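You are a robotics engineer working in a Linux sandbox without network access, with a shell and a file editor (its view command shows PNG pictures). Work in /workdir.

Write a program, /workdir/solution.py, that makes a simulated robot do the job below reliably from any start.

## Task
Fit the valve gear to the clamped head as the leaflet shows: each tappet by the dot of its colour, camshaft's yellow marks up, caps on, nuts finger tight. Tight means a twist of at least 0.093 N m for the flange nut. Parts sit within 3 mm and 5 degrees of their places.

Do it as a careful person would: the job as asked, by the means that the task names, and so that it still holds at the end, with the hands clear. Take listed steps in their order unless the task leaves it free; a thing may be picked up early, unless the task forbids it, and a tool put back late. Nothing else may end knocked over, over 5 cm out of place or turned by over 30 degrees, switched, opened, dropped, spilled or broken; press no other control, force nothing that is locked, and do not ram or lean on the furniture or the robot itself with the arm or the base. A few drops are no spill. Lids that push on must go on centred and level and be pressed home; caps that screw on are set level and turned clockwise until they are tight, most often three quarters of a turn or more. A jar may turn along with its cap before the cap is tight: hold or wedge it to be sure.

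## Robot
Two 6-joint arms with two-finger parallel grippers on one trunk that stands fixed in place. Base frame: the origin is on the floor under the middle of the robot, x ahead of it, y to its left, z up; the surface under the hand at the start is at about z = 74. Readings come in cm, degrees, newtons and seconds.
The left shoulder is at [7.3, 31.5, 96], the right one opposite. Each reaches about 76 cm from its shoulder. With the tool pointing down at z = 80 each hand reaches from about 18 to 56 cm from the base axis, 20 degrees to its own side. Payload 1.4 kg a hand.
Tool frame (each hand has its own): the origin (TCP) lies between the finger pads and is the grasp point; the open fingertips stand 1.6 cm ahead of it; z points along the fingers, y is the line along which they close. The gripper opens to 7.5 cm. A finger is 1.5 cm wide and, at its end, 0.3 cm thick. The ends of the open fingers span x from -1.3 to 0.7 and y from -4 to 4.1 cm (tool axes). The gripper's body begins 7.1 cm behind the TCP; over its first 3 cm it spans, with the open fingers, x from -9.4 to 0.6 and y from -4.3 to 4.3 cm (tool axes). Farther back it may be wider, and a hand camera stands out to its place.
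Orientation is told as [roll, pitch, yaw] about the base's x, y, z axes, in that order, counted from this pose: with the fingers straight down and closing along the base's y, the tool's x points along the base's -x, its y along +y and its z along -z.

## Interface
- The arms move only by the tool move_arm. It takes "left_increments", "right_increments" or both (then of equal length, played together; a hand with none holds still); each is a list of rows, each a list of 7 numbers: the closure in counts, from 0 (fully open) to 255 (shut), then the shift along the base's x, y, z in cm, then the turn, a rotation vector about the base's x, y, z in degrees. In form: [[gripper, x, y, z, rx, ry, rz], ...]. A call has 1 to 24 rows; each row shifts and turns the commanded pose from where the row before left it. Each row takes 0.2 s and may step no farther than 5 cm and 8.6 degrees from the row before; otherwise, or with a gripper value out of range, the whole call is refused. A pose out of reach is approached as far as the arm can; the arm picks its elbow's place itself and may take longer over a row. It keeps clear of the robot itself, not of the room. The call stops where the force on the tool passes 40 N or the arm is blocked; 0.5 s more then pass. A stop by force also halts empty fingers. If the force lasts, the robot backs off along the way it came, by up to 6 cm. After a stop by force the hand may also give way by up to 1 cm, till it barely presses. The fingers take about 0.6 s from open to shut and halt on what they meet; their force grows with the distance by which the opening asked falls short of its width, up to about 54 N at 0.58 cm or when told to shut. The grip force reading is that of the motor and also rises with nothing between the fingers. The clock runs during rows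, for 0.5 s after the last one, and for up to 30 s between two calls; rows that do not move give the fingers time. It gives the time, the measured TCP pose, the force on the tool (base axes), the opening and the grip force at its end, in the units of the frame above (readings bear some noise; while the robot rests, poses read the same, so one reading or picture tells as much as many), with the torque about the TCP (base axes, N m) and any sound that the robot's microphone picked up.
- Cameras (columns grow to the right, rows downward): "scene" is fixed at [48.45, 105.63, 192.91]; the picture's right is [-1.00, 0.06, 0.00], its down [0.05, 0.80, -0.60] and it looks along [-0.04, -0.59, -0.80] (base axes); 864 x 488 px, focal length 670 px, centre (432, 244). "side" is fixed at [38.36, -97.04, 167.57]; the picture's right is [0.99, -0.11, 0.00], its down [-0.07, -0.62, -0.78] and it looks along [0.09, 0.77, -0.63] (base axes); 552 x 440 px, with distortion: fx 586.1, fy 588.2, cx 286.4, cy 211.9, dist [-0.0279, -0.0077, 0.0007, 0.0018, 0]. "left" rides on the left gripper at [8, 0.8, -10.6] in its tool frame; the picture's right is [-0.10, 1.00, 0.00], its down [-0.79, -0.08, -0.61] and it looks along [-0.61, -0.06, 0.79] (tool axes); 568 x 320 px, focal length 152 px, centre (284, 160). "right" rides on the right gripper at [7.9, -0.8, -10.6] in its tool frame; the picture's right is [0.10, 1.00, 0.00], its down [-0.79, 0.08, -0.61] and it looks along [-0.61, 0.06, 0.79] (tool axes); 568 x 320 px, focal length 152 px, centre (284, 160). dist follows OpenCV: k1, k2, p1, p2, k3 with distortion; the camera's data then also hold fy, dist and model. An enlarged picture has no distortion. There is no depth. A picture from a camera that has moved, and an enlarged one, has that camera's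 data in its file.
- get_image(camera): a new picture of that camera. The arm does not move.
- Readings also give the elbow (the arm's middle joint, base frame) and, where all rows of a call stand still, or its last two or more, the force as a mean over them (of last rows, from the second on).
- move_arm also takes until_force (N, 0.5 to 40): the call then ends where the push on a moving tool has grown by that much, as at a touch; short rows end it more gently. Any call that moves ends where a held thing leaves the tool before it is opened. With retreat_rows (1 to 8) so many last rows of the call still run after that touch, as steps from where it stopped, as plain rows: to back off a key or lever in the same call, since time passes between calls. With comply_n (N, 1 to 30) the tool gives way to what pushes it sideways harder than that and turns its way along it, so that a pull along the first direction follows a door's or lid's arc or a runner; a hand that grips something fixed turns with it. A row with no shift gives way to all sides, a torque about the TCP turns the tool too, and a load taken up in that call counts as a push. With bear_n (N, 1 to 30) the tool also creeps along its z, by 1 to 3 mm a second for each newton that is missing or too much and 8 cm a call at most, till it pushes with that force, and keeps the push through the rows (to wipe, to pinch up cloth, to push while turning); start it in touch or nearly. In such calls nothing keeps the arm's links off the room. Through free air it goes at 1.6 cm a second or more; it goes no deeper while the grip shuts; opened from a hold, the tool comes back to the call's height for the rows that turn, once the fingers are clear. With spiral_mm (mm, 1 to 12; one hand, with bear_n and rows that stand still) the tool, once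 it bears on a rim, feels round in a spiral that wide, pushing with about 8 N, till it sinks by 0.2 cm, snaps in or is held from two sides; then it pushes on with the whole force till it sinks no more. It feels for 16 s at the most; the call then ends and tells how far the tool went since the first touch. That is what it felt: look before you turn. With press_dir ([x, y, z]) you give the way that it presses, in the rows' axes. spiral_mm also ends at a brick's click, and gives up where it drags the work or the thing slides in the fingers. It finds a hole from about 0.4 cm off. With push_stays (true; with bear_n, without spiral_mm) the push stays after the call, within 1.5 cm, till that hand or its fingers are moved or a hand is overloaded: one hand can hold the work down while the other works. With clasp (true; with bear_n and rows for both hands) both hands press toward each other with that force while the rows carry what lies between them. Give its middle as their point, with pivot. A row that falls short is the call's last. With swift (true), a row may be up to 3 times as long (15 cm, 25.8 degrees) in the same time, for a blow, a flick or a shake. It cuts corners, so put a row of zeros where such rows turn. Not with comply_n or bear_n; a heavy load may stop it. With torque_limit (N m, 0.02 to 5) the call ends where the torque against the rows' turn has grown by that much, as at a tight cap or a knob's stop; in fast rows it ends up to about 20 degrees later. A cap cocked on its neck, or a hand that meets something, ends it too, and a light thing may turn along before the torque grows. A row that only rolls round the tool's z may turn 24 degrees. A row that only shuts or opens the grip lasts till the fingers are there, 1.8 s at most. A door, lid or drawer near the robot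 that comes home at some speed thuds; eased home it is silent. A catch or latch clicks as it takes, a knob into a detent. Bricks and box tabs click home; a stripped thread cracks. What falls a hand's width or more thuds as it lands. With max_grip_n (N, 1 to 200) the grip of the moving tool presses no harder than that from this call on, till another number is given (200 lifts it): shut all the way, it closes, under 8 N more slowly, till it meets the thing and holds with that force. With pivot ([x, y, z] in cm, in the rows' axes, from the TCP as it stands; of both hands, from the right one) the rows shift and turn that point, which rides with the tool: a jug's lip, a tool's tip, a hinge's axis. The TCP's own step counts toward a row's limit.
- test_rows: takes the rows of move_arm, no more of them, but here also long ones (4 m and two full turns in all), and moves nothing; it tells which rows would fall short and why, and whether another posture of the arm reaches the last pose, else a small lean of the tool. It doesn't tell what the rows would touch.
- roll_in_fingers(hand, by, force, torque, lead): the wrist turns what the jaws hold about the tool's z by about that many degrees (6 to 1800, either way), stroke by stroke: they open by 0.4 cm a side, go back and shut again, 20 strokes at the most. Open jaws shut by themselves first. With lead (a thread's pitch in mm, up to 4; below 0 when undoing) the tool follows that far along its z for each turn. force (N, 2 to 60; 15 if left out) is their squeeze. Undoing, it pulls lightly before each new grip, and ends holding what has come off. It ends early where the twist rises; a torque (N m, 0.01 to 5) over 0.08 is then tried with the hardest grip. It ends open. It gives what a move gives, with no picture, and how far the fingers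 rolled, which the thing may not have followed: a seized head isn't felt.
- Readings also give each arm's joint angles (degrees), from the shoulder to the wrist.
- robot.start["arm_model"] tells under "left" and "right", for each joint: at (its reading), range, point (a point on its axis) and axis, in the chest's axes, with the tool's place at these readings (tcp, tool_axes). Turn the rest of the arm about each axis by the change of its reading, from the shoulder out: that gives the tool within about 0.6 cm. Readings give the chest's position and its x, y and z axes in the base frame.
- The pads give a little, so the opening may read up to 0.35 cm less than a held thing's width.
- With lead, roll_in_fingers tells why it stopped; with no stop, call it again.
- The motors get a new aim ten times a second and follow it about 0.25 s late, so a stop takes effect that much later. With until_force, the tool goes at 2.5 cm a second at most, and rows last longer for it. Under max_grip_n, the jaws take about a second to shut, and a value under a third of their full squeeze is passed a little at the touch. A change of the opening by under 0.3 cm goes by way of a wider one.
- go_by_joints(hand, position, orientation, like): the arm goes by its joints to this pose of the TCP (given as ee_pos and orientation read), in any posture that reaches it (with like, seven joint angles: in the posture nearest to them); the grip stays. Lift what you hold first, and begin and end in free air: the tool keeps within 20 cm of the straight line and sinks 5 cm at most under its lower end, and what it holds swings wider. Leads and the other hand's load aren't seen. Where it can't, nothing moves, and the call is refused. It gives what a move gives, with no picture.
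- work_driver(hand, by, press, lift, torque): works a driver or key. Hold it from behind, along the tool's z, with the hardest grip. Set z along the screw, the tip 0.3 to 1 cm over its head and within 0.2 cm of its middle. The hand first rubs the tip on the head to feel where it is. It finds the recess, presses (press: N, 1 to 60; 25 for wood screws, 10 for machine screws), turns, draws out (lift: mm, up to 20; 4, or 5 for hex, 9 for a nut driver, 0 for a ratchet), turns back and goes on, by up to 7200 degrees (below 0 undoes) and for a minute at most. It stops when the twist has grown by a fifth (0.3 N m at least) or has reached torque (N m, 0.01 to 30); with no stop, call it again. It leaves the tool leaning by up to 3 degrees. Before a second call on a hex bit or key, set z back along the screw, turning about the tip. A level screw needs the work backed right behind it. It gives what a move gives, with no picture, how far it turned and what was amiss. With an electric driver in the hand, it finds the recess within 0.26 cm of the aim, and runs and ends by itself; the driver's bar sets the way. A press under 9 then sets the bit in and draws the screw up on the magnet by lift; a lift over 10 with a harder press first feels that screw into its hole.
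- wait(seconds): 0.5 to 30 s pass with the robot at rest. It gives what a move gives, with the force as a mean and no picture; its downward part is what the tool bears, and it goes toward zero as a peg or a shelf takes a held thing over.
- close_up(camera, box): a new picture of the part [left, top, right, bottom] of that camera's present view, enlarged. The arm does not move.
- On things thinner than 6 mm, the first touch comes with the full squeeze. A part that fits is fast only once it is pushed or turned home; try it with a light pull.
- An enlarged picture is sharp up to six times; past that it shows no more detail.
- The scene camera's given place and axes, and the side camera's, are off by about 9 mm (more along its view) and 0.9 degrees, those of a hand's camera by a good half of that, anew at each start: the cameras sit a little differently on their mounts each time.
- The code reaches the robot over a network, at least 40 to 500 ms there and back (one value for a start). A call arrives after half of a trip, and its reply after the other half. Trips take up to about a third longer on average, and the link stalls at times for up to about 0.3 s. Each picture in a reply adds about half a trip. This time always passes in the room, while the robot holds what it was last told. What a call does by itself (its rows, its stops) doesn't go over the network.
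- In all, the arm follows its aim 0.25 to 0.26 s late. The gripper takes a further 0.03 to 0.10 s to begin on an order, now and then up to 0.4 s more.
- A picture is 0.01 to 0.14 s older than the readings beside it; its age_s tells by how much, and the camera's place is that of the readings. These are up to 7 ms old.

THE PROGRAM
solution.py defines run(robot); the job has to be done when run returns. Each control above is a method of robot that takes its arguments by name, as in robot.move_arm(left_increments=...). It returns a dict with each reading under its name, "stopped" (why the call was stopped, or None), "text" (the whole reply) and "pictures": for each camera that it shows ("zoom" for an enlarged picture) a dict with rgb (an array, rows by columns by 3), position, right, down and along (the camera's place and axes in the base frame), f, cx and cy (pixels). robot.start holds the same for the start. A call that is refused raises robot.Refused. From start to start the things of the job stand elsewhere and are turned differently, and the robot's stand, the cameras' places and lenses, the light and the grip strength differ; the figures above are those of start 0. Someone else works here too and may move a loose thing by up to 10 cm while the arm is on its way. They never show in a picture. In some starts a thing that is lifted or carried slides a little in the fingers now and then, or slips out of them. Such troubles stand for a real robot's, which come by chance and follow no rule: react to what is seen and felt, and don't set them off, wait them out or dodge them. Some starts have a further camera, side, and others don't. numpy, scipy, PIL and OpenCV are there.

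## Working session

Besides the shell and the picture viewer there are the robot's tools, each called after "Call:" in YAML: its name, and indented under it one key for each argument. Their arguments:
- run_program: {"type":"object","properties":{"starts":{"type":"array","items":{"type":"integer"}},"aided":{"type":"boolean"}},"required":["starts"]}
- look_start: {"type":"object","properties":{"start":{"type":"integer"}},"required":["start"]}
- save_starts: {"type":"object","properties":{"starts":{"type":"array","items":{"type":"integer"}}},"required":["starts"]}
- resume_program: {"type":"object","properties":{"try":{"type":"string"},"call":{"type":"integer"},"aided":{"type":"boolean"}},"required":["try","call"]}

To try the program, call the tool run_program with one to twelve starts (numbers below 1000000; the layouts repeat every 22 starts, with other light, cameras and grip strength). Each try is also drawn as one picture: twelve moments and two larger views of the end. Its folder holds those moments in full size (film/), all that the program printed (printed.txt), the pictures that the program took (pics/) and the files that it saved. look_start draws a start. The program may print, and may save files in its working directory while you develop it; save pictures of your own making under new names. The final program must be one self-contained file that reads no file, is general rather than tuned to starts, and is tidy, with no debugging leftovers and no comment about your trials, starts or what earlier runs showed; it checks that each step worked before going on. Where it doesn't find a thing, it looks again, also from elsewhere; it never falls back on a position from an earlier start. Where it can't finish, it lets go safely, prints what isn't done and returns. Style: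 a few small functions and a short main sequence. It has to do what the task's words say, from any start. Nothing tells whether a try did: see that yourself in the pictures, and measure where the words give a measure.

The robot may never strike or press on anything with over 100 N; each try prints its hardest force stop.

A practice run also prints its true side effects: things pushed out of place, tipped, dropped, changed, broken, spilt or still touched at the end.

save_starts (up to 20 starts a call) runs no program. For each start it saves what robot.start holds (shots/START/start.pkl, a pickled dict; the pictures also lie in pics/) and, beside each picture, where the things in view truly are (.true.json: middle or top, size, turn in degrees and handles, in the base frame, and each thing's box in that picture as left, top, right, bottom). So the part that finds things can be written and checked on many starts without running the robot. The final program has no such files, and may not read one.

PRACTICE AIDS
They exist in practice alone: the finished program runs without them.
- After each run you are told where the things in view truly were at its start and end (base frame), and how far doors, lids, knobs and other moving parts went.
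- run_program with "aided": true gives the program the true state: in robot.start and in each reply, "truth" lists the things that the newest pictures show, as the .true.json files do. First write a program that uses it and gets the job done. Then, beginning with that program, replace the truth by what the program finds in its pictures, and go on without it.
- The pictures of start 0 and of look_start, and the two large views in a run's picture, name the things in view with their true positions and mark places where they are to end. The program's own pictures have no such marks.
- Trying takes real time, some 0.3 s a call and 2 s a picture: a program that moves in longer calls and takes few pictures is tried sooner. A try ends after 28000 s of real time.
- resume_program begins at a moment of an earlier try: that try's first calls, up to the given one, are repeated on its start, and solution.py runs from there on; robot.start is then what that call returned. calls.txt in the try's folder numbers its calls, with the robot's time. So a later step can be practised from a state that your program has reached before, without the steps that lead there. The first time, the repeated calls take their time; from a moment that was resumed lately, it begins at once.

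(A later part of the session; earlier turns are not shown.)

View /workdir/tmp/m1.png

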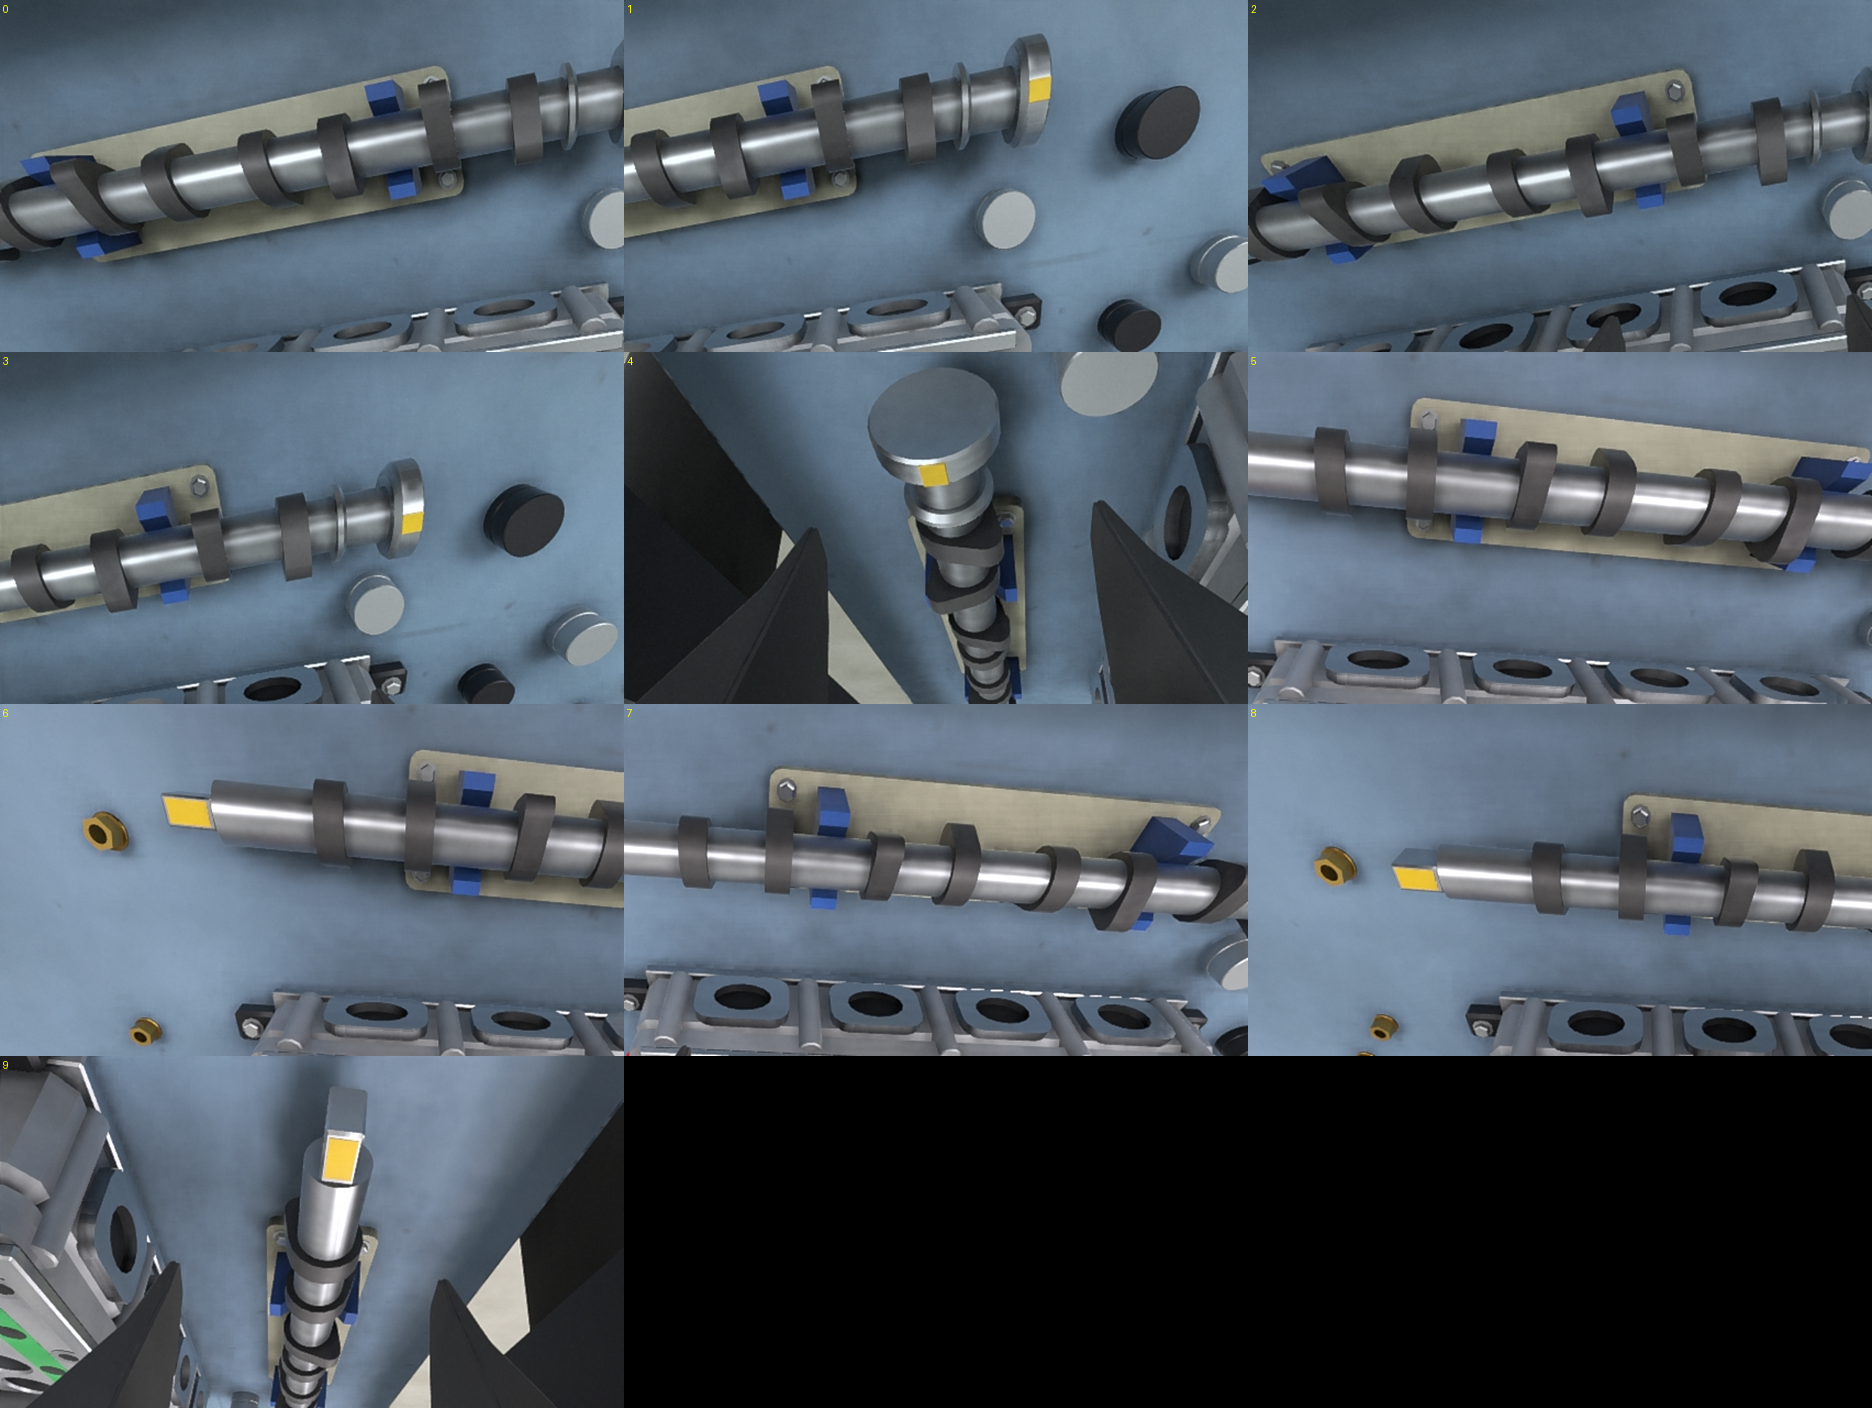

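```bash
cd /workdir && ls -la . src tmp runs && cat src/a_geo.py && cat src/b_kin.py && cat dev.py
```

```text
.:
total 100
drwxr-xr-x  9 agent agent 4096 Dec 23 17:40 .
drwxr-xr-x 22 root  root  4096 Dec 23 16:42 ..
drwxr-xr-x  2 agent agent 4096 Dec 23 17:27 __pycache__
-rw-r--r--  1 agent agent 1229 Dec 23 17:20 base0.py
-rw-r--r--  1 agent agent 3033 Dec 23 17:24 cal1.py
-rw-r--r--  1 agent agent  978 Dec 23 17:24 cal2.py
-rw-r--r--  1 agent agent 1261 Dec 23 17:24 cal3.py
-rw-r--r--  1 agent agent  217 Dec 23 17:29 dev.py
-rw-r--r--  1 agent agent 1339 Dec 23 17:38 exp_base.py
-rw-r--r--  1 agent agent 3338 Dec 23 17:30 exp_cal.py
-rw-r--r--  1 agent agent 3276 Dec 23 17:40 feas.py
-rw-r--r--  1 agent agent 1749 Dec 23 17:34 fitarm.py
-rw-r--r--  1 agent agent 3007 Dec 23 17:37 fitfinger.py
-rw-r--r--  1 agent agent 2492 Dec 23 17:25 geo.py
-rw-r--r--  1 agent agent 1262 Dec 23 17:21 kin.py
-rw-r--r--  1 agent agent  698 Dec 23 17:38 lag.py
-rw-r--r--  1 agent agent  766 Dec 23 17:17 mont.py
drwxr-xr-x  2 agent agent 4096 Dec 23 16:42 pics
drwxr-xr-x 12 agent agent 4096 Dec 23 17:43 runs
drwxr-xr-x 42 agent agent 4096 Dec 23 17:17 shots
-rw-r--r--  1 agent agent 2494 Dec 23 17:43 solution.py
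drwxr-xr-x  2 agent agent 4096 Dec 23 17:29 src
drwxr-xr-x  3 agent agent 4096 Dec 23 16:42 start0
drwxr-xr-x  3 agent agent 4096 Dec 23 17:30 tmp
-rw-r--r--  1 agent agent  218 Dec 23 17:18 truth.py

runs:
total 48
drwxr-xr-x 12 agent agent 4096 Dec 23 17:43 .
drwxr-xr-x  9 agent agent 4096 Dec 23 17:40 ..
drwxr-xr-x  3 agent agent 4096 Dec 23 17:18 003_start14
drwxr-xr-x  4 agent agent 4096 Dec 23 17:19 004_start11
drwxr-xr-x  4 agent agent 4096 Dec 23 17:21 005_start11
drwxr-xr-x  4 agent agent 4096 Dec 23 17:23 006_start9
drwxr-xr-x  4 agent agent 4096 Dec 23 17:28 007_start12
drwxr-xr-x  4 agent agent 4096 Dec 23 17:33 008_start12
drwxr-xr-x  4 agent agent 4096 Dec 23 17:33 008_start6
drwxr-xr-x  4 agent agent 4096 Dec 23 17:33 008_start9
drwxr-xr-x  4 agent agent 4096 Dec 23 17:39 009_start19
drwxr-xr-x  4 agent agent 4096 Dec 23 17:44 010_start31

src:
total 24
drwxr-xr-x 2 agent agent 4096 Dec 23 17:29 .
drwxr-xr-x 9 agent agent 4096 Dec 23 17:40 ..
-rw-r--r-- 1 agent agent 8632 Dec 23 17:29 a_geo.py
-rw-r--r-- 1 agent agent 2018 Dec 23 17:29 b_kin.py

tmp:
total 38712
drwxr-xr-x 3 agent agent     4096 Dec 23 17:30 .
drwxr-xr-x 9 agent agent     4096 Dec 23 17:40 ..
-rw-r--r-- 1 agent agent 23781350 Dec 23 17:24 V.pkl
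drwxr-xr-x 2 agent agent     4096 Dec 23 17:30 __pycache__
-rw-r--r-- 1 agent agent  5766628 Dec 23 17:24 cal1.pkl
-rw-r--r-- 1 agent agent  5633064 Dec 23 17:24 cal2.pkl
-rw-r--r-- 1 agent agent    10650 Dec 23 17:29 lib.py
-rw-r--r-- 1 agent agent  2386012 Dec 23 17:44 m1.png
-rw-r--r-- 1 agent agent  2042162 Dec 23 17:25 m2.png
"""Fits tappets, camshaft, caps and nuts to the clamped cylinder head.

Lengths are in cm and angles in degrees. The world frame is the head's own: its origin lies on the
bench under the head's middle, y runs along the bores away from the red fork, and z points up.
Every picture is placed in that frame by the dots and bolt holes on the head's deck.
"""
import itertools

import cv2
import numpy as np
from scipy.optimize import least_squares
from scipy.spatial.transform import Rotation

# ---------------------------------------------------------------- dimensions

BENCH_IN_BASE = 74.0
DECK = 8.1
BORES = np.array([-16.0, -11.9, -6.7, -2.6, 2.6, 6.7, 11.9, 16.0])
DOTS = np.array([(-3.0, y, DECK) for y in BORES])
BOLT_HOLES = np.array([(x, y, DECK) for x in (-4.8, 4.8) for y in (-16.6, -9.3, -3, 3, 9.3, 16.6)])
PEDESTALS = (0.0, -19.5, 19.5)
BEARING = DECK + 2.9
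STUD_X, STUD_TOP = 2.6, DECK + 5.85
X, Y, Z = np.eye(3)


# ---------------------------------------------------------------- poses

def unit(v):
    return v / np.linalg.norm(v, axis=-1, keepdims=True)


def turn(vector):
    """The rotation matrix of a rotation vector."""
    return cv2.Rodrigues(np.radians(np.asarray(vector, float)))[0]


def turn_of(matrix):
    return Rotation.from_matrix(matrix[:3, :3]).as_rotvec(degrees=True)


def pose(position=(0, 0, 0), rotation=np.eye(3)):
    result = np.eye(4)
    result[:3, :3], result[:3, 3] = rotation, position
    return result


def inverse(frame):
    return pose(-frame[:3, :3].T @ frame[:3, 3], frame[:3, :3].T)


def carry(frame, points):
    return np.asarray(points, float) @ frame[:3, :3].T + frame[:3, 3]


def shifted(frame, shift):
    return pose(frame[:3, 3] + shift, frame[:3, :3])


def nudged(frame, step):
    """The frame shifted by step[:3] and turned about its origin by step[3:], in its own axes."""
    return frame @ pose(step[:3], turn(step[3:]))


def gap(a, b):
    """Distance and angle between two frames."""
    return np.linalg.norm(a[:3, 3] - b[:3, 3]), np.linalg.norm(turn_of(a[:3, :3] @ b[:3, :3].T))


def between(a, b, share):
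    rotation = turn(share * turn_of(b[:3, :3] @ a[:3, :3].T)) @ a[:3, :3]
    return pose(a[:3, 3] + share * (b[:3, 3] - a[:3, 3]), rotation)


# ---------------------------------------------------------------- pictures

class View:
    """A picture with its camera: `told` is the camera's frame as given, `frame` its place in the world."""

    def __init__(self, picture):
        self.rgb = picture["rgb"].astype(np.float32)
        self.f, self.centre = picture["f"], np.array([picture["cx"], picture["cy"]])
        self.size = np.array(self.rgb.shape[1::-1])
        u, _, v = np.linalg.svd(np.array([picture[axis] for axis in ("right", "down", "along")]).T)
        self.told = pose(picture["position"], u @ v)
        self.frame = self.told

    @property
    def eye(self):
        return self.frame[:3, 3]

    def project(self, points, frame=None):
        local = carry(inverse(self.frame if frame is None else frame), points)
        return self.centre + self.f * local[..., :2] / np.maximum(local[..., 2:], 1e-3)

    def rays(self, pixels):
        flat = (np.asarray(pixels, float) - self.centre) / self.f
        return np.concatenate([flat, np.ones_like(flat[..., :1])], -1) @ self.frame[:3, :3].T

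    def at_height(self, pixels, height):
        rays = self.rays(pixels)
        return self.eye + rays * (height - self.eye[2]) / np.minimum(rays[..., 2:], -1e-3)

    def holds(self, pixels, border=2):
        return ((pixels > border) & (pixels < self.size - border)).all(-1)

    def colours(self, pixels, image=None):
        """The colours at a two-dimensional array of pixel places; black outside the picture."""
        places = np.clip(pixels - 0.5, -9, 9999).astype(np.float32)
        return cv2.remap(self.rgb if image is None else image, places, None, cv2.INTER_LINEAR)

    def plan(self, xs, ys, height):
        """The picture as it lies on a level plane, rows along x and columns along y."""
        grid = np.stack([*np.meshgrid(xs, ys, indexing="ij"), np.full((len(xs), len(ys)), height)], -1)
        return self.colours(self.project(grid))


def greenness(rgb):
    return (rgb[..., 1] - (rgb[..., 0] + rgb[..., 2]) / 2) / (rgb.sum(-1) / 3 + 25)


def peak(scores):
    """The place of a score map's highest value, to a fraction of a cell, and that value."""
    at = np.array(np.unravel_index(scores.argmax(), scores.shape))
    if (at == 0).any() or (at == np.array(scores.shape) - 1).any():
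        return at.astype(float), 0.0
    top = scores[tuple(at)]
    before, after = (np.array([scores[tuple(at + way * step)] for step in np.eye(2, dtype=int)]) for way in (-1, 1))
    return at + 0.5 * (before - after) / np.minimum(before + after - 2 * top, -1e-9), top


# ---------------------------------------------------------------- placing a camera by the head

def disc_scores(view, cell, margin):
    """How much each spot of the deck looks like a bolt hole and like a dot, and the spots' x and y."""
    xs, ys = np.arange(-6 - margin, 6 + margin, cell), np.arange(-18 - margin, 18 + margin, cell)
    deck = view.plan(xs, ys, DECK)
    maps = []
    for image, radius, half, least in ((np.log(deck.max(-1) + 20), 0.5, 0.75, 0.06), (greenness(deck), 0.7, 0.8, 0.04)):
        n = int(round(half / cell))
        distance = np.hypot(*np.mgrid[-n:n + 1, -n:n + 1]) * cell
        disc = np.clip((distance - radius) / 0.12, -0.5, 0.5).astype(np.float32)
        disc = (disc - disc.mean()) / disc.std() / disc.size
        box = (2 * n + 1,) * 2
        spread = np.sqrt(np.maximum(cv2.blur(image ** 2, box) - cv2.blur(image, box) ** 2, least ** 2))
        maps.append(cv2.filter2D(image, -1, disc) / spread)
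    return maps, xs, ys


def deck_marks(view, reach, least):
    """The deck's discs found within reach of where the view expects them: their places and their pixels."""
    cell = 0.05 if reach < 0.5 else 0.1
    maps, xs, ys = disc_scores(view, cell, reach + 0.3)
    n = int(round(reach / cell))
    places, pixels = [], []
    for scores, discs in zip(maps, (BOLT_HOLES, DOTS)):
        for disc in discs:
            i, j = np.abs(xs - disc[0]).argmin() - n, np.abs(ys - disc[1]).argmin() - n
            at, score = peak(scores[i:i + 2 * n + 1, j:j + 2 * n + 1])
            pixel = view.project([xs[i] + at[0] * cell, ys[j] + at[1] * cell, DECK])
            if score > least and view.holds(pixel, 4):
                places.append(disc)
                pixels.append(pixel)
    return np.reshape(places, (-1, 3)), np.reshape(pixels, (-1, 2))


def slide_onto_deck(view, reach):
    """Shifts and swivels the view's camera to where the deck's discs match best."""
    cell = 0.1
    maps, xs, ys = disc_scores(view, cell, reach + 3)
    maps = [cv2.GaussianBlur(cv2.dilate(np.maximum(m - 0.5, 0), np.ones((7, 7))), (0, 0), 2) for m in maps]
    n, best = int(reach / cell), (-1,)
    for yaw in np.arange(-8, 8.1, 1.0):
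        total = 0
        for scores, discs in zip(maps, (BOLT_HOLES, DOTS)):
            for x, y, _ in discs @ turn(yaw * Z).T:
                i, j = int(round((x - xs[0]) / cell)), int(round((y - ys[0]) / cell))
                total = total + scores[i - n:i + n + 1, j - n:j + n + 1]
        at = np.array(np.unravel_index(total.argmax(), total.shape))
        best = max(best, (total.max(), yaw, *((at - n) * cell)))
    view.frame = inverse(pose([best[2], best[3], 0], turn(best[1] * Z))) @ view.frame


def place_view(view, doubt):
    """Corrects the view's frame by the deck; doubt is how far off the deck may seem. Returns the marks used."""
    guess = view.frame
    if doubt > 1:
        slide_onto_deck(view, doubt)
    spread = np.array([doubt] * 3 + [2 * doubt] * 3)
    for reach, least, noise in ((0.9, 0.65, 0.15), (0.6, 0.7, 0.06), (0.3, 0.8, 0.02), (0.2, 0.8, 0.012))[doubt <= 1:]:
        places, pixels = deck_marks(view, reach, least)
        if len(places) < 4:
            break
        scale = np.linalg.norm(places - view.eye, axis=1, keepdims=True) / view.f

        def misses(step):
            off = (view.project(places, nudged(guess, step)) - pixels) * scale / noise
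            return np.r_[off.ravel(), step / spread]

        step = inverse(guess) @ view.frame
        fit = least_squares(misses, np.r_[step[:3, 3], turn_of(step)], loss="cauchy", f_scale=2)
        view.frame = nudged(guess, fit.x)
        good = np.linalg.norm(fit.fun[:-6].reshape(-1, 2), axis=1) < 5
    else:
        if good.sum() >= 5 and np.ptp(places[good, 0]) > 1:
            return places[good], pixels[good]
    view.frame = guess
    return None


# ---------------------------------------------------------------- the arms' geometry

DOWN = np.diag([-1.0, 1.0, -1.0])
SHOULDERS = {"left": np.array([6.0, 30.0, 96.0]), "right": np.array([6.0, -30.0, 96.0])}
UPPER_ARM, FOREARM, ELBOW_BEND, WRIST, HAND, CRANK = 26.4, 25.22, 13.77, 7.4, 16.63, 4.4


def joints_for(side, tools):
    """Joint angles for tool frames in the base frame, and how far the wrist is from the shoulder."""
    along, across = tools[..., :3, 2], tools[..., :3, 0]
    wrist = tools[..., :3, 3] - HAND * along - CRANK * across - SHOULDERS[side]
    swing = np.arctan2(wrist[..., 1], wrist[..., 0])
    out = np.stack([np.cos(swing), np.sin(swing), 0 * swing], -1)
    aside = np.cross(Z, out)
    pitch = np.arctan2((along * out).sum(-1), along[..., 2]) % (2 * np.pi)
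    r = (wrist * out).sum(-1) - WRIST * np.sin(pitch) - 2
    h = wrist[..., 2] - WRIST * np.cos(pitch)
    span = np.hypot(r, h)
    bend = np.arccos(np.clip((span ** 2 - UPPER_ARM ** 2 - FOREARM ** 2) / (2 * UPPER_ARM * FOREARM), -1, 1))
    lift = np.arctan2(r, h) - np.arctan2(FOREARM * np.sin(bend), UPPER_ARM + FOREARM * np.cos(bend))
    elbow = bend + np.radians(ELBOW_BEND)
    unrolled = np.cross(aside, np.sin(pitch)[..., None] * out + np.cos(pitch)[..., None] * Z)
    roll = np.arctan2((across * np.cross(along, unrolled)).sum(-1), (across * unrolled).sum(-1))
    lean = np.arcsin(np.clip((along * aside).sum(-1), -1, 1))
    return np.degrees(np.stack([swing, lift, elbow, pitch - lift - elbow, lean, roll], -1)), span


def links(side, joints):
    """The frames of the six joints and of the tool, in the base frame."""
    steps = ((SHOULDERS[side], Z, 0), (2 * X, Y, 0), (UPPER_ARM * Z, Y, -ELBOW_BEND), (FOREARM * Z, Y, ELBOW_BEND),
             (WRIST * Z, -X, 0), (0 * Z, Z, 0))
    frames = [np.eye(4)]
    for (offset, axis, zero), angle in zip(steps, joints):
        frames.append(frames[-1] @ pose(offset, turn(axis * (angle + zero))))
    return frames[1:] + [frames[-1] @ pose([CRANK, 0, HAND])]
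import glob
def load(*parts):
    src=''.join(open(f).read() for f in sorted(glob.glob('/workdir/src/*.py')) if not parts or f.split('/')[-1][0] in parts)
    open('/workdir/tmp/lib.py','w').write(src)
    return src
```

```bash
cd /workdir && cat solution.py && cat exp_base.py && cat feas.py && cat fitarm.py && cat fitfinger.py && cat mont.py truth.py
```

```text
import sys,pickle,time; sys.path.insert(0,'/workdir')
from tmp.lib import *
def ori2R(o): return Rotation.from_euler('xyz',o,degrees=True).as_matrix()@DOWN
LO=np.array([-100,-40,25,-82,-70,-110]);HI=np.array([100,110,165,84,70,110])
def ok(side,T):
    q,s=joints_for(side,T);return s<51.2 and (q>LO).all() and (q<HI).all()
class A:
    def __init__(s,robot,side):
        s.r=robot;s.side=side;s.last=robot.start;s.g=0;s.cmd=s.read()
    def read(s): return pose(s.last[s.side+'_ee_pos'],ori2R(s.last[s.side+'_orientation']))
    def go(s,T,hold=0,g=None):
        if g is not None:s.g=g
        qa,qb=joints_for(s.side,s.cmd)[0],joints_for(s.side,T)[0]
        d,a=gap(s.cmd,T);n=int(max(1,np.ceil(d/3.5),np.ceil(a/6)))
        while True:
            Ts=[links(s.side,qa+(qb-qa)*k/n)[-1] for k in range(n+1)]
            if all(gap(a,b)[0]<4.9 and gap(a,b)[1]<8.4 for a,b in zip(Ts,Ts[1:])):break
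            n+=1
        rows=[[s.g,*(b[:3,3]-a[:3,3]),*turn_of(b@inverse(a))] for a,b in zip(Ts,Ts[1:])]+[[s.g,0,0,0,0,0,0]]*hold
        for i in range(0,len(rows),24):
            s.last=s.r.move_arm(**{s.side+'_increments':[[float(x) for x in r] for r in rows[i:i+24]]})
            if s.last['stopped']: print('STOP',s.last['stopped'])
        s.cmd=T
        if gap(s.read(),T)[0]>1.0: print('resync',gap(s.read(),T));s.cmd=s.read()
def run(robot):
    H=np.array([43.5,0,74]);D=[]
    arms={s:A(robot,s) for s in('left','right')}
    for s,a in arms.items(): a.go(pose([24,52 if s=='left' else -52,100],DOWN))
    def shot(s,T,targets,z):
        a=arms[s];a.go(T,2);v=View(robot.get_image(camera=s)['pictures'][s]);v.frame=pose(-H)@v.told
        def cu(P,z):
            c=v.project(P);w,h=568/z,320/z;x0=np.clip(c[0]-w/2,0,568-w);y0=np.clip(c[1]-h/2,0,320-h)
            return robot.close_up(camera=s,box=[float(x0),float(y0),float(x0+w),float(y0+h)])['pictures']['zoom']
        u=View(cu([-2,np.clip(T[1,3],-8,8),8],2));u.frame=v.frame;m=place_view(u,4);v.frame=u.frame;print(None if m is None else len(m[0]))
        for P in targets: D.append((u.frame,cu(P,z)))
    for s,sg in(('left',1),('right',-1)):
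        shot(s,pose([34,sg*12,93],DOWN),[[-17,sg*5,4],[-17,sg*17,4]],2.5)
        shot(s,pose([28,sg*12,92],turn(-Y*10)@DOWN),[[-17,sg*5,4],[-17,sg*17,4]],2.5)
        shot(s,pose([27,sg*22,84],turn(-Z*sg*90)@turn(-Y*25)@DOWN),[[-17,sg*17,4]],3)
        arms[s].go(pose([27,sg*22,96],DOWN))
        arms[s].go(pose([24,52*sg,100],DOWN))
    pickle.dump(D,open('D.pkl','wb'))
import sys,pickle,time; sys.path.insert(0,'/workdir')
from tmp.lib import *
def ori2R(o): return Rotation.from_euler('xyz',o,degrees=True).as_matrix()@DOWN
LO=np.array([-100,-40,25,-82,-70,-110]);HI=np.array([100,110,165,84,70,110])
def ok(side,T):
    q,s=joints_for(side,T);return s<51.2 and (q>LO).all() and (q<HI).all()
class A:
    def __init__(s,robot,side):
        s.r=robot;s.side=side;s.last=robot.start;s.g=0;s.cmd=s.read()
    def read(s): return pose(s.last[s.side+'_ee_pos'],ori2R(s.last[s.side+'_orientation']))
    def go(s,T,hold=0,g=None):
        if g is not None:s.g=g
        qa,qb=joints_for(s.side,s.cmd)[0],joints_for(s.side,T)[0]
        d,a=gap(s.cmd,T);n=int(max(1,np.ceil(d/3.5),np.ceil(a/6)))
        while True:
            Ts=[links(s.side,qa+(qb-qa)*k/n)[-1] for k in range(n+1)]
            if all(gap(a,b)[0]<4.9 and gap(a,b)[1]<8.4 for a,b in zip(Ts,Ts[1:])):break
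            n+=1
        rows=[[s.g,*(b[:3,3]-a[:3,3]),*turn_of(b@inverse(a))] for a,b in zip(Ts,Ts[1:])]+[[s.g,0,0,0,0,0,0]]*hold
        for i in range(0,len(rows),24):
            s.last=s.r.move_arm(**{s.side+'_increments':[[float(x) for x in r] for r in rows[i:i+24]]})
            if s.last['stopped']: print('STOP',s.last['stopped'])
        s.cmd=T
        if gap(s.read(),T)[0]>1.0: print('resync',gap(s.read(),T));s.cmd=s.read()
from tmp.lib import *
from truth import truth
def hand_points(w):
    P=[]
    for z,xb,t in ((1.6,-.65,.29),(.9,-1.4,.41),(.2,-2.1,.53),(-.5,-2.8,.66),(-1.1,-3.4,.76),(-1.8,-4.1,1.05),(-2.4,-4.8,1.3),(-3.5,-6.8,1.8),(-4.6,-9.4,2.8),(-7,-9.4,2.8)):
        for x in np.linspace(xb,.6,int((.6-xb)/.9)+2):
            for y in (w/2,w/2+t): P+=[(x,y,z),(x,-y,z)]
    P+=list(itertools.product(np.linspace(-9.4,.6,6),np.linspace(-4.5,4.5,5),(-6,-10)))
    P+=list(itertools.product((7.3,8.9,10.5),(-2,0,2),(-10.7,-12.3,-13.9)))
    return np.array(P)
def boxes(stage):
    B=[((0,0,-5),(200,200,5)),((0,0,4.05),(7.5,21,4.05)),((6.6,0,8.1),(.5,20,.5)),((-6.6,0,8.1),(.5,20,.5)),((0,-22.2,6),(2.3,1,6.2)),((-17,0,2),(2.9,12,2.5))]
    for y in PEDESTALS:
        top=11 if stage<2 else 13
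        B+=[((s*2.5,y,top/2),(1.3,.9,top/2)) for s in(-1,1)]+[((0,y,4.9),(1.3,.9,4.9))]
        if stage<2: B+=[((s*2.6,y,7),(.4,.4,6.95)) for s in(-1,1)]
    if stage==0: B+=[((-17,-.7,3.9),(2.1,22.6,2.1))]
    else: B+=[((0,-.7,11),(1.2,22.6,1.2)),((0,21.2,11),(2.1,.7,2.1))]+[((0,y,11),(2.1,.7,2.1)) for y in BORES]
    return B
def clear(T,P,B):
    Q=np.einsum('nij,pj->npi',T[:,:3,:3],P)+T[:,None,:3,3];c=np.full(len(T),9.)
    for m,h in B:
        d=np.abs(Q-m)-h;c=np.minimum(c,(np.linalg.norm(np.maximum(d,0),axis=-1)+np.minimum(d.max(-1),0)).min(1))
    return c
LO=np.array([-100,-40,25,-84,-70,-112]);HI=np.array([100,110,165,84,70,112])
def frames(tip,psis,th):
    R=np.array([turn(Z*p)@turn(-Y*th)@DOWN for p in psis]);T=np.tile(np.eye(4),(len(R),1,1));T[:,:3,:3]=R;T[:,:3,3]=tip-1.6*R[:,:,2];return T
def feas(side,H,tip,psis,th,w,B,up=3,m=.15,span=50.8):
    T=frames(np.array(tip),psis,th);ok=np.ones(len(T),bool)
    for dz in(0,up):
        q,s=joints_for(side,pose(H+[0,0,dz])@T);ok&=(s<span)&(q>LO).all(1)&(q<HI).all(1)
    if ok.any(): ok[ok]=clear(T[ok],hand_points(w),B)>m
    return ok
TH=[0,5,-5,10,-10,15,-15,20,-20,25,30,35,40,45,50]
if __name__=='__main__':
  for st in range(22):
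    t=truth(st);cs=[e for e in t if e['name']=='camshaft'][0]['centre']
    H={4:[53.5,10,74],14:[48.5,5,74],16:[48.5,5,74]}.get(st,[cs[0]+17,cs[1]+.7,74]);H=np.array(H)
    def best(tip,psis,w,B,**k):
        o=''
        for side in('left','right'):
            o+=next((f'{side[0]}{th}' for th in TH if feas(side,H,tip,psis,th,w,B,**k).any()),'')
        return o or 'XX'
    P=np.arange(-180,180,7.5)
    print(st,H[:2],'bores',*[best([0,y,8.75],P,3.6,boxes(0)) for y in BORES],'| caps',*[best([0,y,12.2],[0,180],2.4,boxes(1)[:1],up=3.5) for y in (-19.5,0,19.5)],
      '| nuts',*[next((f'{sd[0]}{th}' for th in TH for sd in('left','right') if np.convolve(feas(sd,H,[x,y,13.8],P,th,2.2,boxes(2),up=1.5),np.ones(9)).max()>8.5),'XX') for y in(-19.5,0,19.5) for x in(-2.6,2.6)])
    def others(e): return boxes(0)+[(np.array(o['centre'])-H,np.array([1.5,1.5,1.3])) for o in t if o is not e and 'tappet' in o['name']]
    print('     tap',*[best(np.array(e['centre'])-H+[0,0,.5],P,4.2,others(e)) for e in t if 'tappet' in e['name']],'| cap',*[best(np.array(e['centre'])-H+[0,0,.2],[e['yaw']+90,e['yaw']-90],2.8,boxes(0)) for e in t if 'cap' in e['name']],'| nut',*[best(np.array(e['centre'])-H+[0,0,.1],e['yaw']+np.arange(0,360,60),2.3,boxes(1)) for e in t if 'nut' in e['name']])
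from tmp.lib import *
import pickle,sys
np.set_printoptions(precision=2,suppress=True,linewidth=200)
def grav(side,q):
    L=links(side,q);pts=[(1.5,(L[1][:3,3]+L[2][:3,3])/2,1),(1.0,(L[2][:3,3]+L[3][:3,3])/2,2),(.5,L[3][:3,3]*.5+L[4][:3,3]*.5,3),(.9,carry(L[5],[0,0,7]),5)]
    ax=[Z,Y,Y,Y,-X,Z]
    return np.array([sum(m*np.cross(p-L[j][:3,3],-Z*.098)@(L[j][:3,:3]@ax[j]) for m,p,k in pts if k>=j) for j in range(6)])
for st in (9,12,6):
  H,D,Fi=pickle.load(open(f'runs/008_start{st}/D.pkl','rb'))
  for side in('left','right'):
    d=[e for e in D if e['side']==side and len(e['marks'][0])>=8]
    M=inverse(d[0]['read'])@d[0]['told']
    Ms=[inverse(e['read'])@e['told'] for e in d]
    M=pose(np.mean([m[:3,3] for m in Ms],0),Rotation.from_matrix([m[:3,:3] for m in Ms]).mean().as_matrix())
    Q=[joints_for(side,e['told']@inverse(M))[0] for e in d];G=[grav(side,q) for q in Q];S=[np.sign(q-e['q0']) for q,e in zip(Q,d)]
    print(st,side,len(d),M[:3,3],turn_of(M))
    def res(x,use):
        b,dq,m,c,bl,gn=(x[6*i:6*i+6]*(k in use) for i,k in enumerate('bqmgls'))
        r=[]
        for e,q,g,s in zip(d,Q,G,S):
            T=pose(b[:3]+SHOULDERS[side],turn(b[3:]))@pose(-SHOULDERS[side])@links(side,q+dq+c*g+bl*s+gn*(q-[0,30,80,70,0,0])/50)[-1]
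            T=nudged(T,m);E=e['frame']@inverse(M)
            r.append(np.r_[(T[:3,3]-E[:3,3]),turn_of(T@inverse(E))*.2])
        return np.r_[np.ravel(r),x*np.r_[[.05]*6,[.01]*6,[.03]*6,[.02]*18]]
    for use in('','qm','bqm','bqmg','bqmgl','bqmgls'):
        s=least_squares(res,np.zeros(36),args=(use,),max_nfev=6);r=s.fun[:-36].reshape(-1,6)
        print('  ',use.ljust(7),np.sqrt((r**2).mean(0))*[10,10,10,5,5,5])
        if use in('bqmgls',): print('     ',*s.x.reshape(6,6),sep=' ')
from tmp.lib import *
import pickle
from mont import mont
np.set_printoptions(precision=3,suppress=True,linewidth=200)
MOUNT={'left':pose([7.97,0.8,-10.64],turn([-28.47,-31.42,91.77])),'right':pose([7.97,-0.82,-10.67],turn([-30.58,-27.78,81.08]))}
data=[]
for st in (9,12,6):
  H,D,Fi=pickle.load(open(f'runs/008_start{st}/D.pkl','rb'))
  for k,side in enumerate(('left','right')):
    data.append([(side,w,View(p)) for s,w,p in Fi if s==side])
def outline(g,w):
    xf,t0,z1,t1,z2,t2,xb,xe,ye,xs=g
    P=[];T=[]
    for s in(-1,1):
        m=np.array([1,s,1]);o=np.array([0,s*w/2,0])
        segs=[((xf,t0,1.6),(xf,t1,z1),6),((xf,t1,z1),(xf,t2,z2),8),((xf,0.05,1.6+xs),(xf,.15,1.6+xs),2)]
        if w>3.5: segs+=[((xe,ye,-2),(xb,0,1.6),8)]
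        for i,(a,b,n) in enumerate(segs):
            a,b=np.array(a)*m+o,np.array(b)*m+o
            for u in np.linspace(.15,.85,n): P.append(a+u*(b-a));T.append(unit(b-a)*s)
    return np.array(P),np.array(T)
def pn(v,F,P,T):
    u=v.project(P,F);t=unit(v.project(P+.01*T,F)-u);return u,np.c_[t[:,1],-t[:,0]]
for d in data:
  for s,w,v in d:
    v.L=cv2.GaussianBlur(np.log(v.rgb.max(-1)+20),(0,0),1);B=cv2.GaussianBlur(v.L,(0,0),3);v.G=np.dstack([cv2.Sobel(B,-1,1,0),cv2.Sobel(B,-1,0,1)])
g=np.array([.6,.2,-.5,.65,-3.5,1.9,-.55,-4.2,.1,0]);steps=[]
for d in data:
    best=(-9,)
    for sh in itertools.product(np.arange(-1.2,1.21,.15),repeat=3):
        F=pose(sh)@MOUNT[d[0][0]];sc=0
        for s,w,v in (d[0],d[3]):
            u,n=pn(v,F,*outline(g,w)) if not hasattr(v,'o') else pn(v,F,*v.o);v.o=getattr(v,'o',None) or outline(g,w)
            sc+=(v.colours(u[None],v.G)[0]*n).sum()
        best=max(best,(sc,sh))
    print(best);steps.append(np.r_[best[1],0,0,0])
steps=np.array(steps)
for reach in (12,8,5,3,3):
    obs=[]
    for i,d in enumerate(data):
      for s,w,v in d[:5]:
        F=pose(steps[i,:3],turn(steps[i,3:]))@MOUNT[s];u,n=pn(v,F,*outline(g,w));S=np.arange(-reach,reach+.1,.25)
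        pr=v.colours(u[:,None]+S[None,:,None]*n[:,None],cv2.GaussianBlur(v.rgb.max(-1),(0,0),1));gr=cv2.GaussianBlur(np.gradient(pr,axis=1),(7,1),2);k=gr.argmax(1)
        ok=(gr.max(1)>1)&v.holds(u,reach)&(k>0)&(k<len(S)-1);obs.append((i,s,w,v,u+S[k,None]*n,n,ok))
    def res(x):
        st=x[10:].reshape(-1,6);r=[]
        for i,s,w,v,e,n,ok in obs:
            F=pose(st[i,:3],turn(st[i,3:]))@MOUNT[s];r.append(((v.project(outline(x[:10],w)[0],F)-e)*n).sum(1)[ok])
        return np.r_[np.concatenate(r),(st/[.4,.4,.4,.3,.3,.3]).ravel(),(x[0]-.6)*100,(x[4]+3.5)*100,x[9]*1e4]
    S=least_squares(res,np.r_[g,steps.ravel()],loss='cauchy',f_scale=.7,max_nfev=10);g=S.x[:10];steps=S.x[10:].reshape(-1,6)
    print(g,np.median(abs(S.fun)))
print(steps)
ims=[]
for i,s,w,v,e,n,ok in obs[0:30:7]+obs[3:4]:
    im=v.rgb.astype(np.uint8).copy();F=pose(steps[i,:3],turn(steps[i,3:]))@MOUNT[s]
    for u in v.project(outline(g,w)[0],F): cv2.circle(im,tuple(((u-.5)*16).astype(int).tolist()),16,(255,0,0),-1,16,4)
    ims.append(im)
mont(ims,'tmp/m1.png',3,1.1)
import sys
from PIL import Image, ImageDraw
def mont(files,out,cols=3,scale=1.0,labels=None):
    ims=[Image.open(f).convert('RGB') if isinstance(f,str) else Image.fromarray(f) for f in files]
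    ims=[i.resize((int(i.width*scale),int(i.height*scale)),Image.LANCZOS) for i in ims]
    w=max(i.width for i in ims);h=max(i.height for i in ims)
    rows=(len(ims)+cols-1)//cols
    M=Image.new('RGB',(w*cols,h*rows))
    for k,i in enumerate(ims):
        M.paste(i,((k%cols)*w,(k//cols)*h))
        ImageDraw.Draw(M).text(((k%cols)*w+3,(k//cols)*h+3),str(labels[k]) if labels else (files[k][-30:] if isinstance(files[k],str) else str(k)),fill=(255,255,0))
    M.save(out)
if __name__=='__main__':
    mont(sys.argv[4:],sys.argv[1],int(sys.argv[2]),float(sys.argv[3]))
import json,glob
def truth(i):
    T={}
    for f in glob.glob(f'shots/{i}/pics/*.true.json'):
        for t in json.load(open(f))['things']:
            T[(t['name'],tuple(t['centre']))]=t
    return list(T.values())
```

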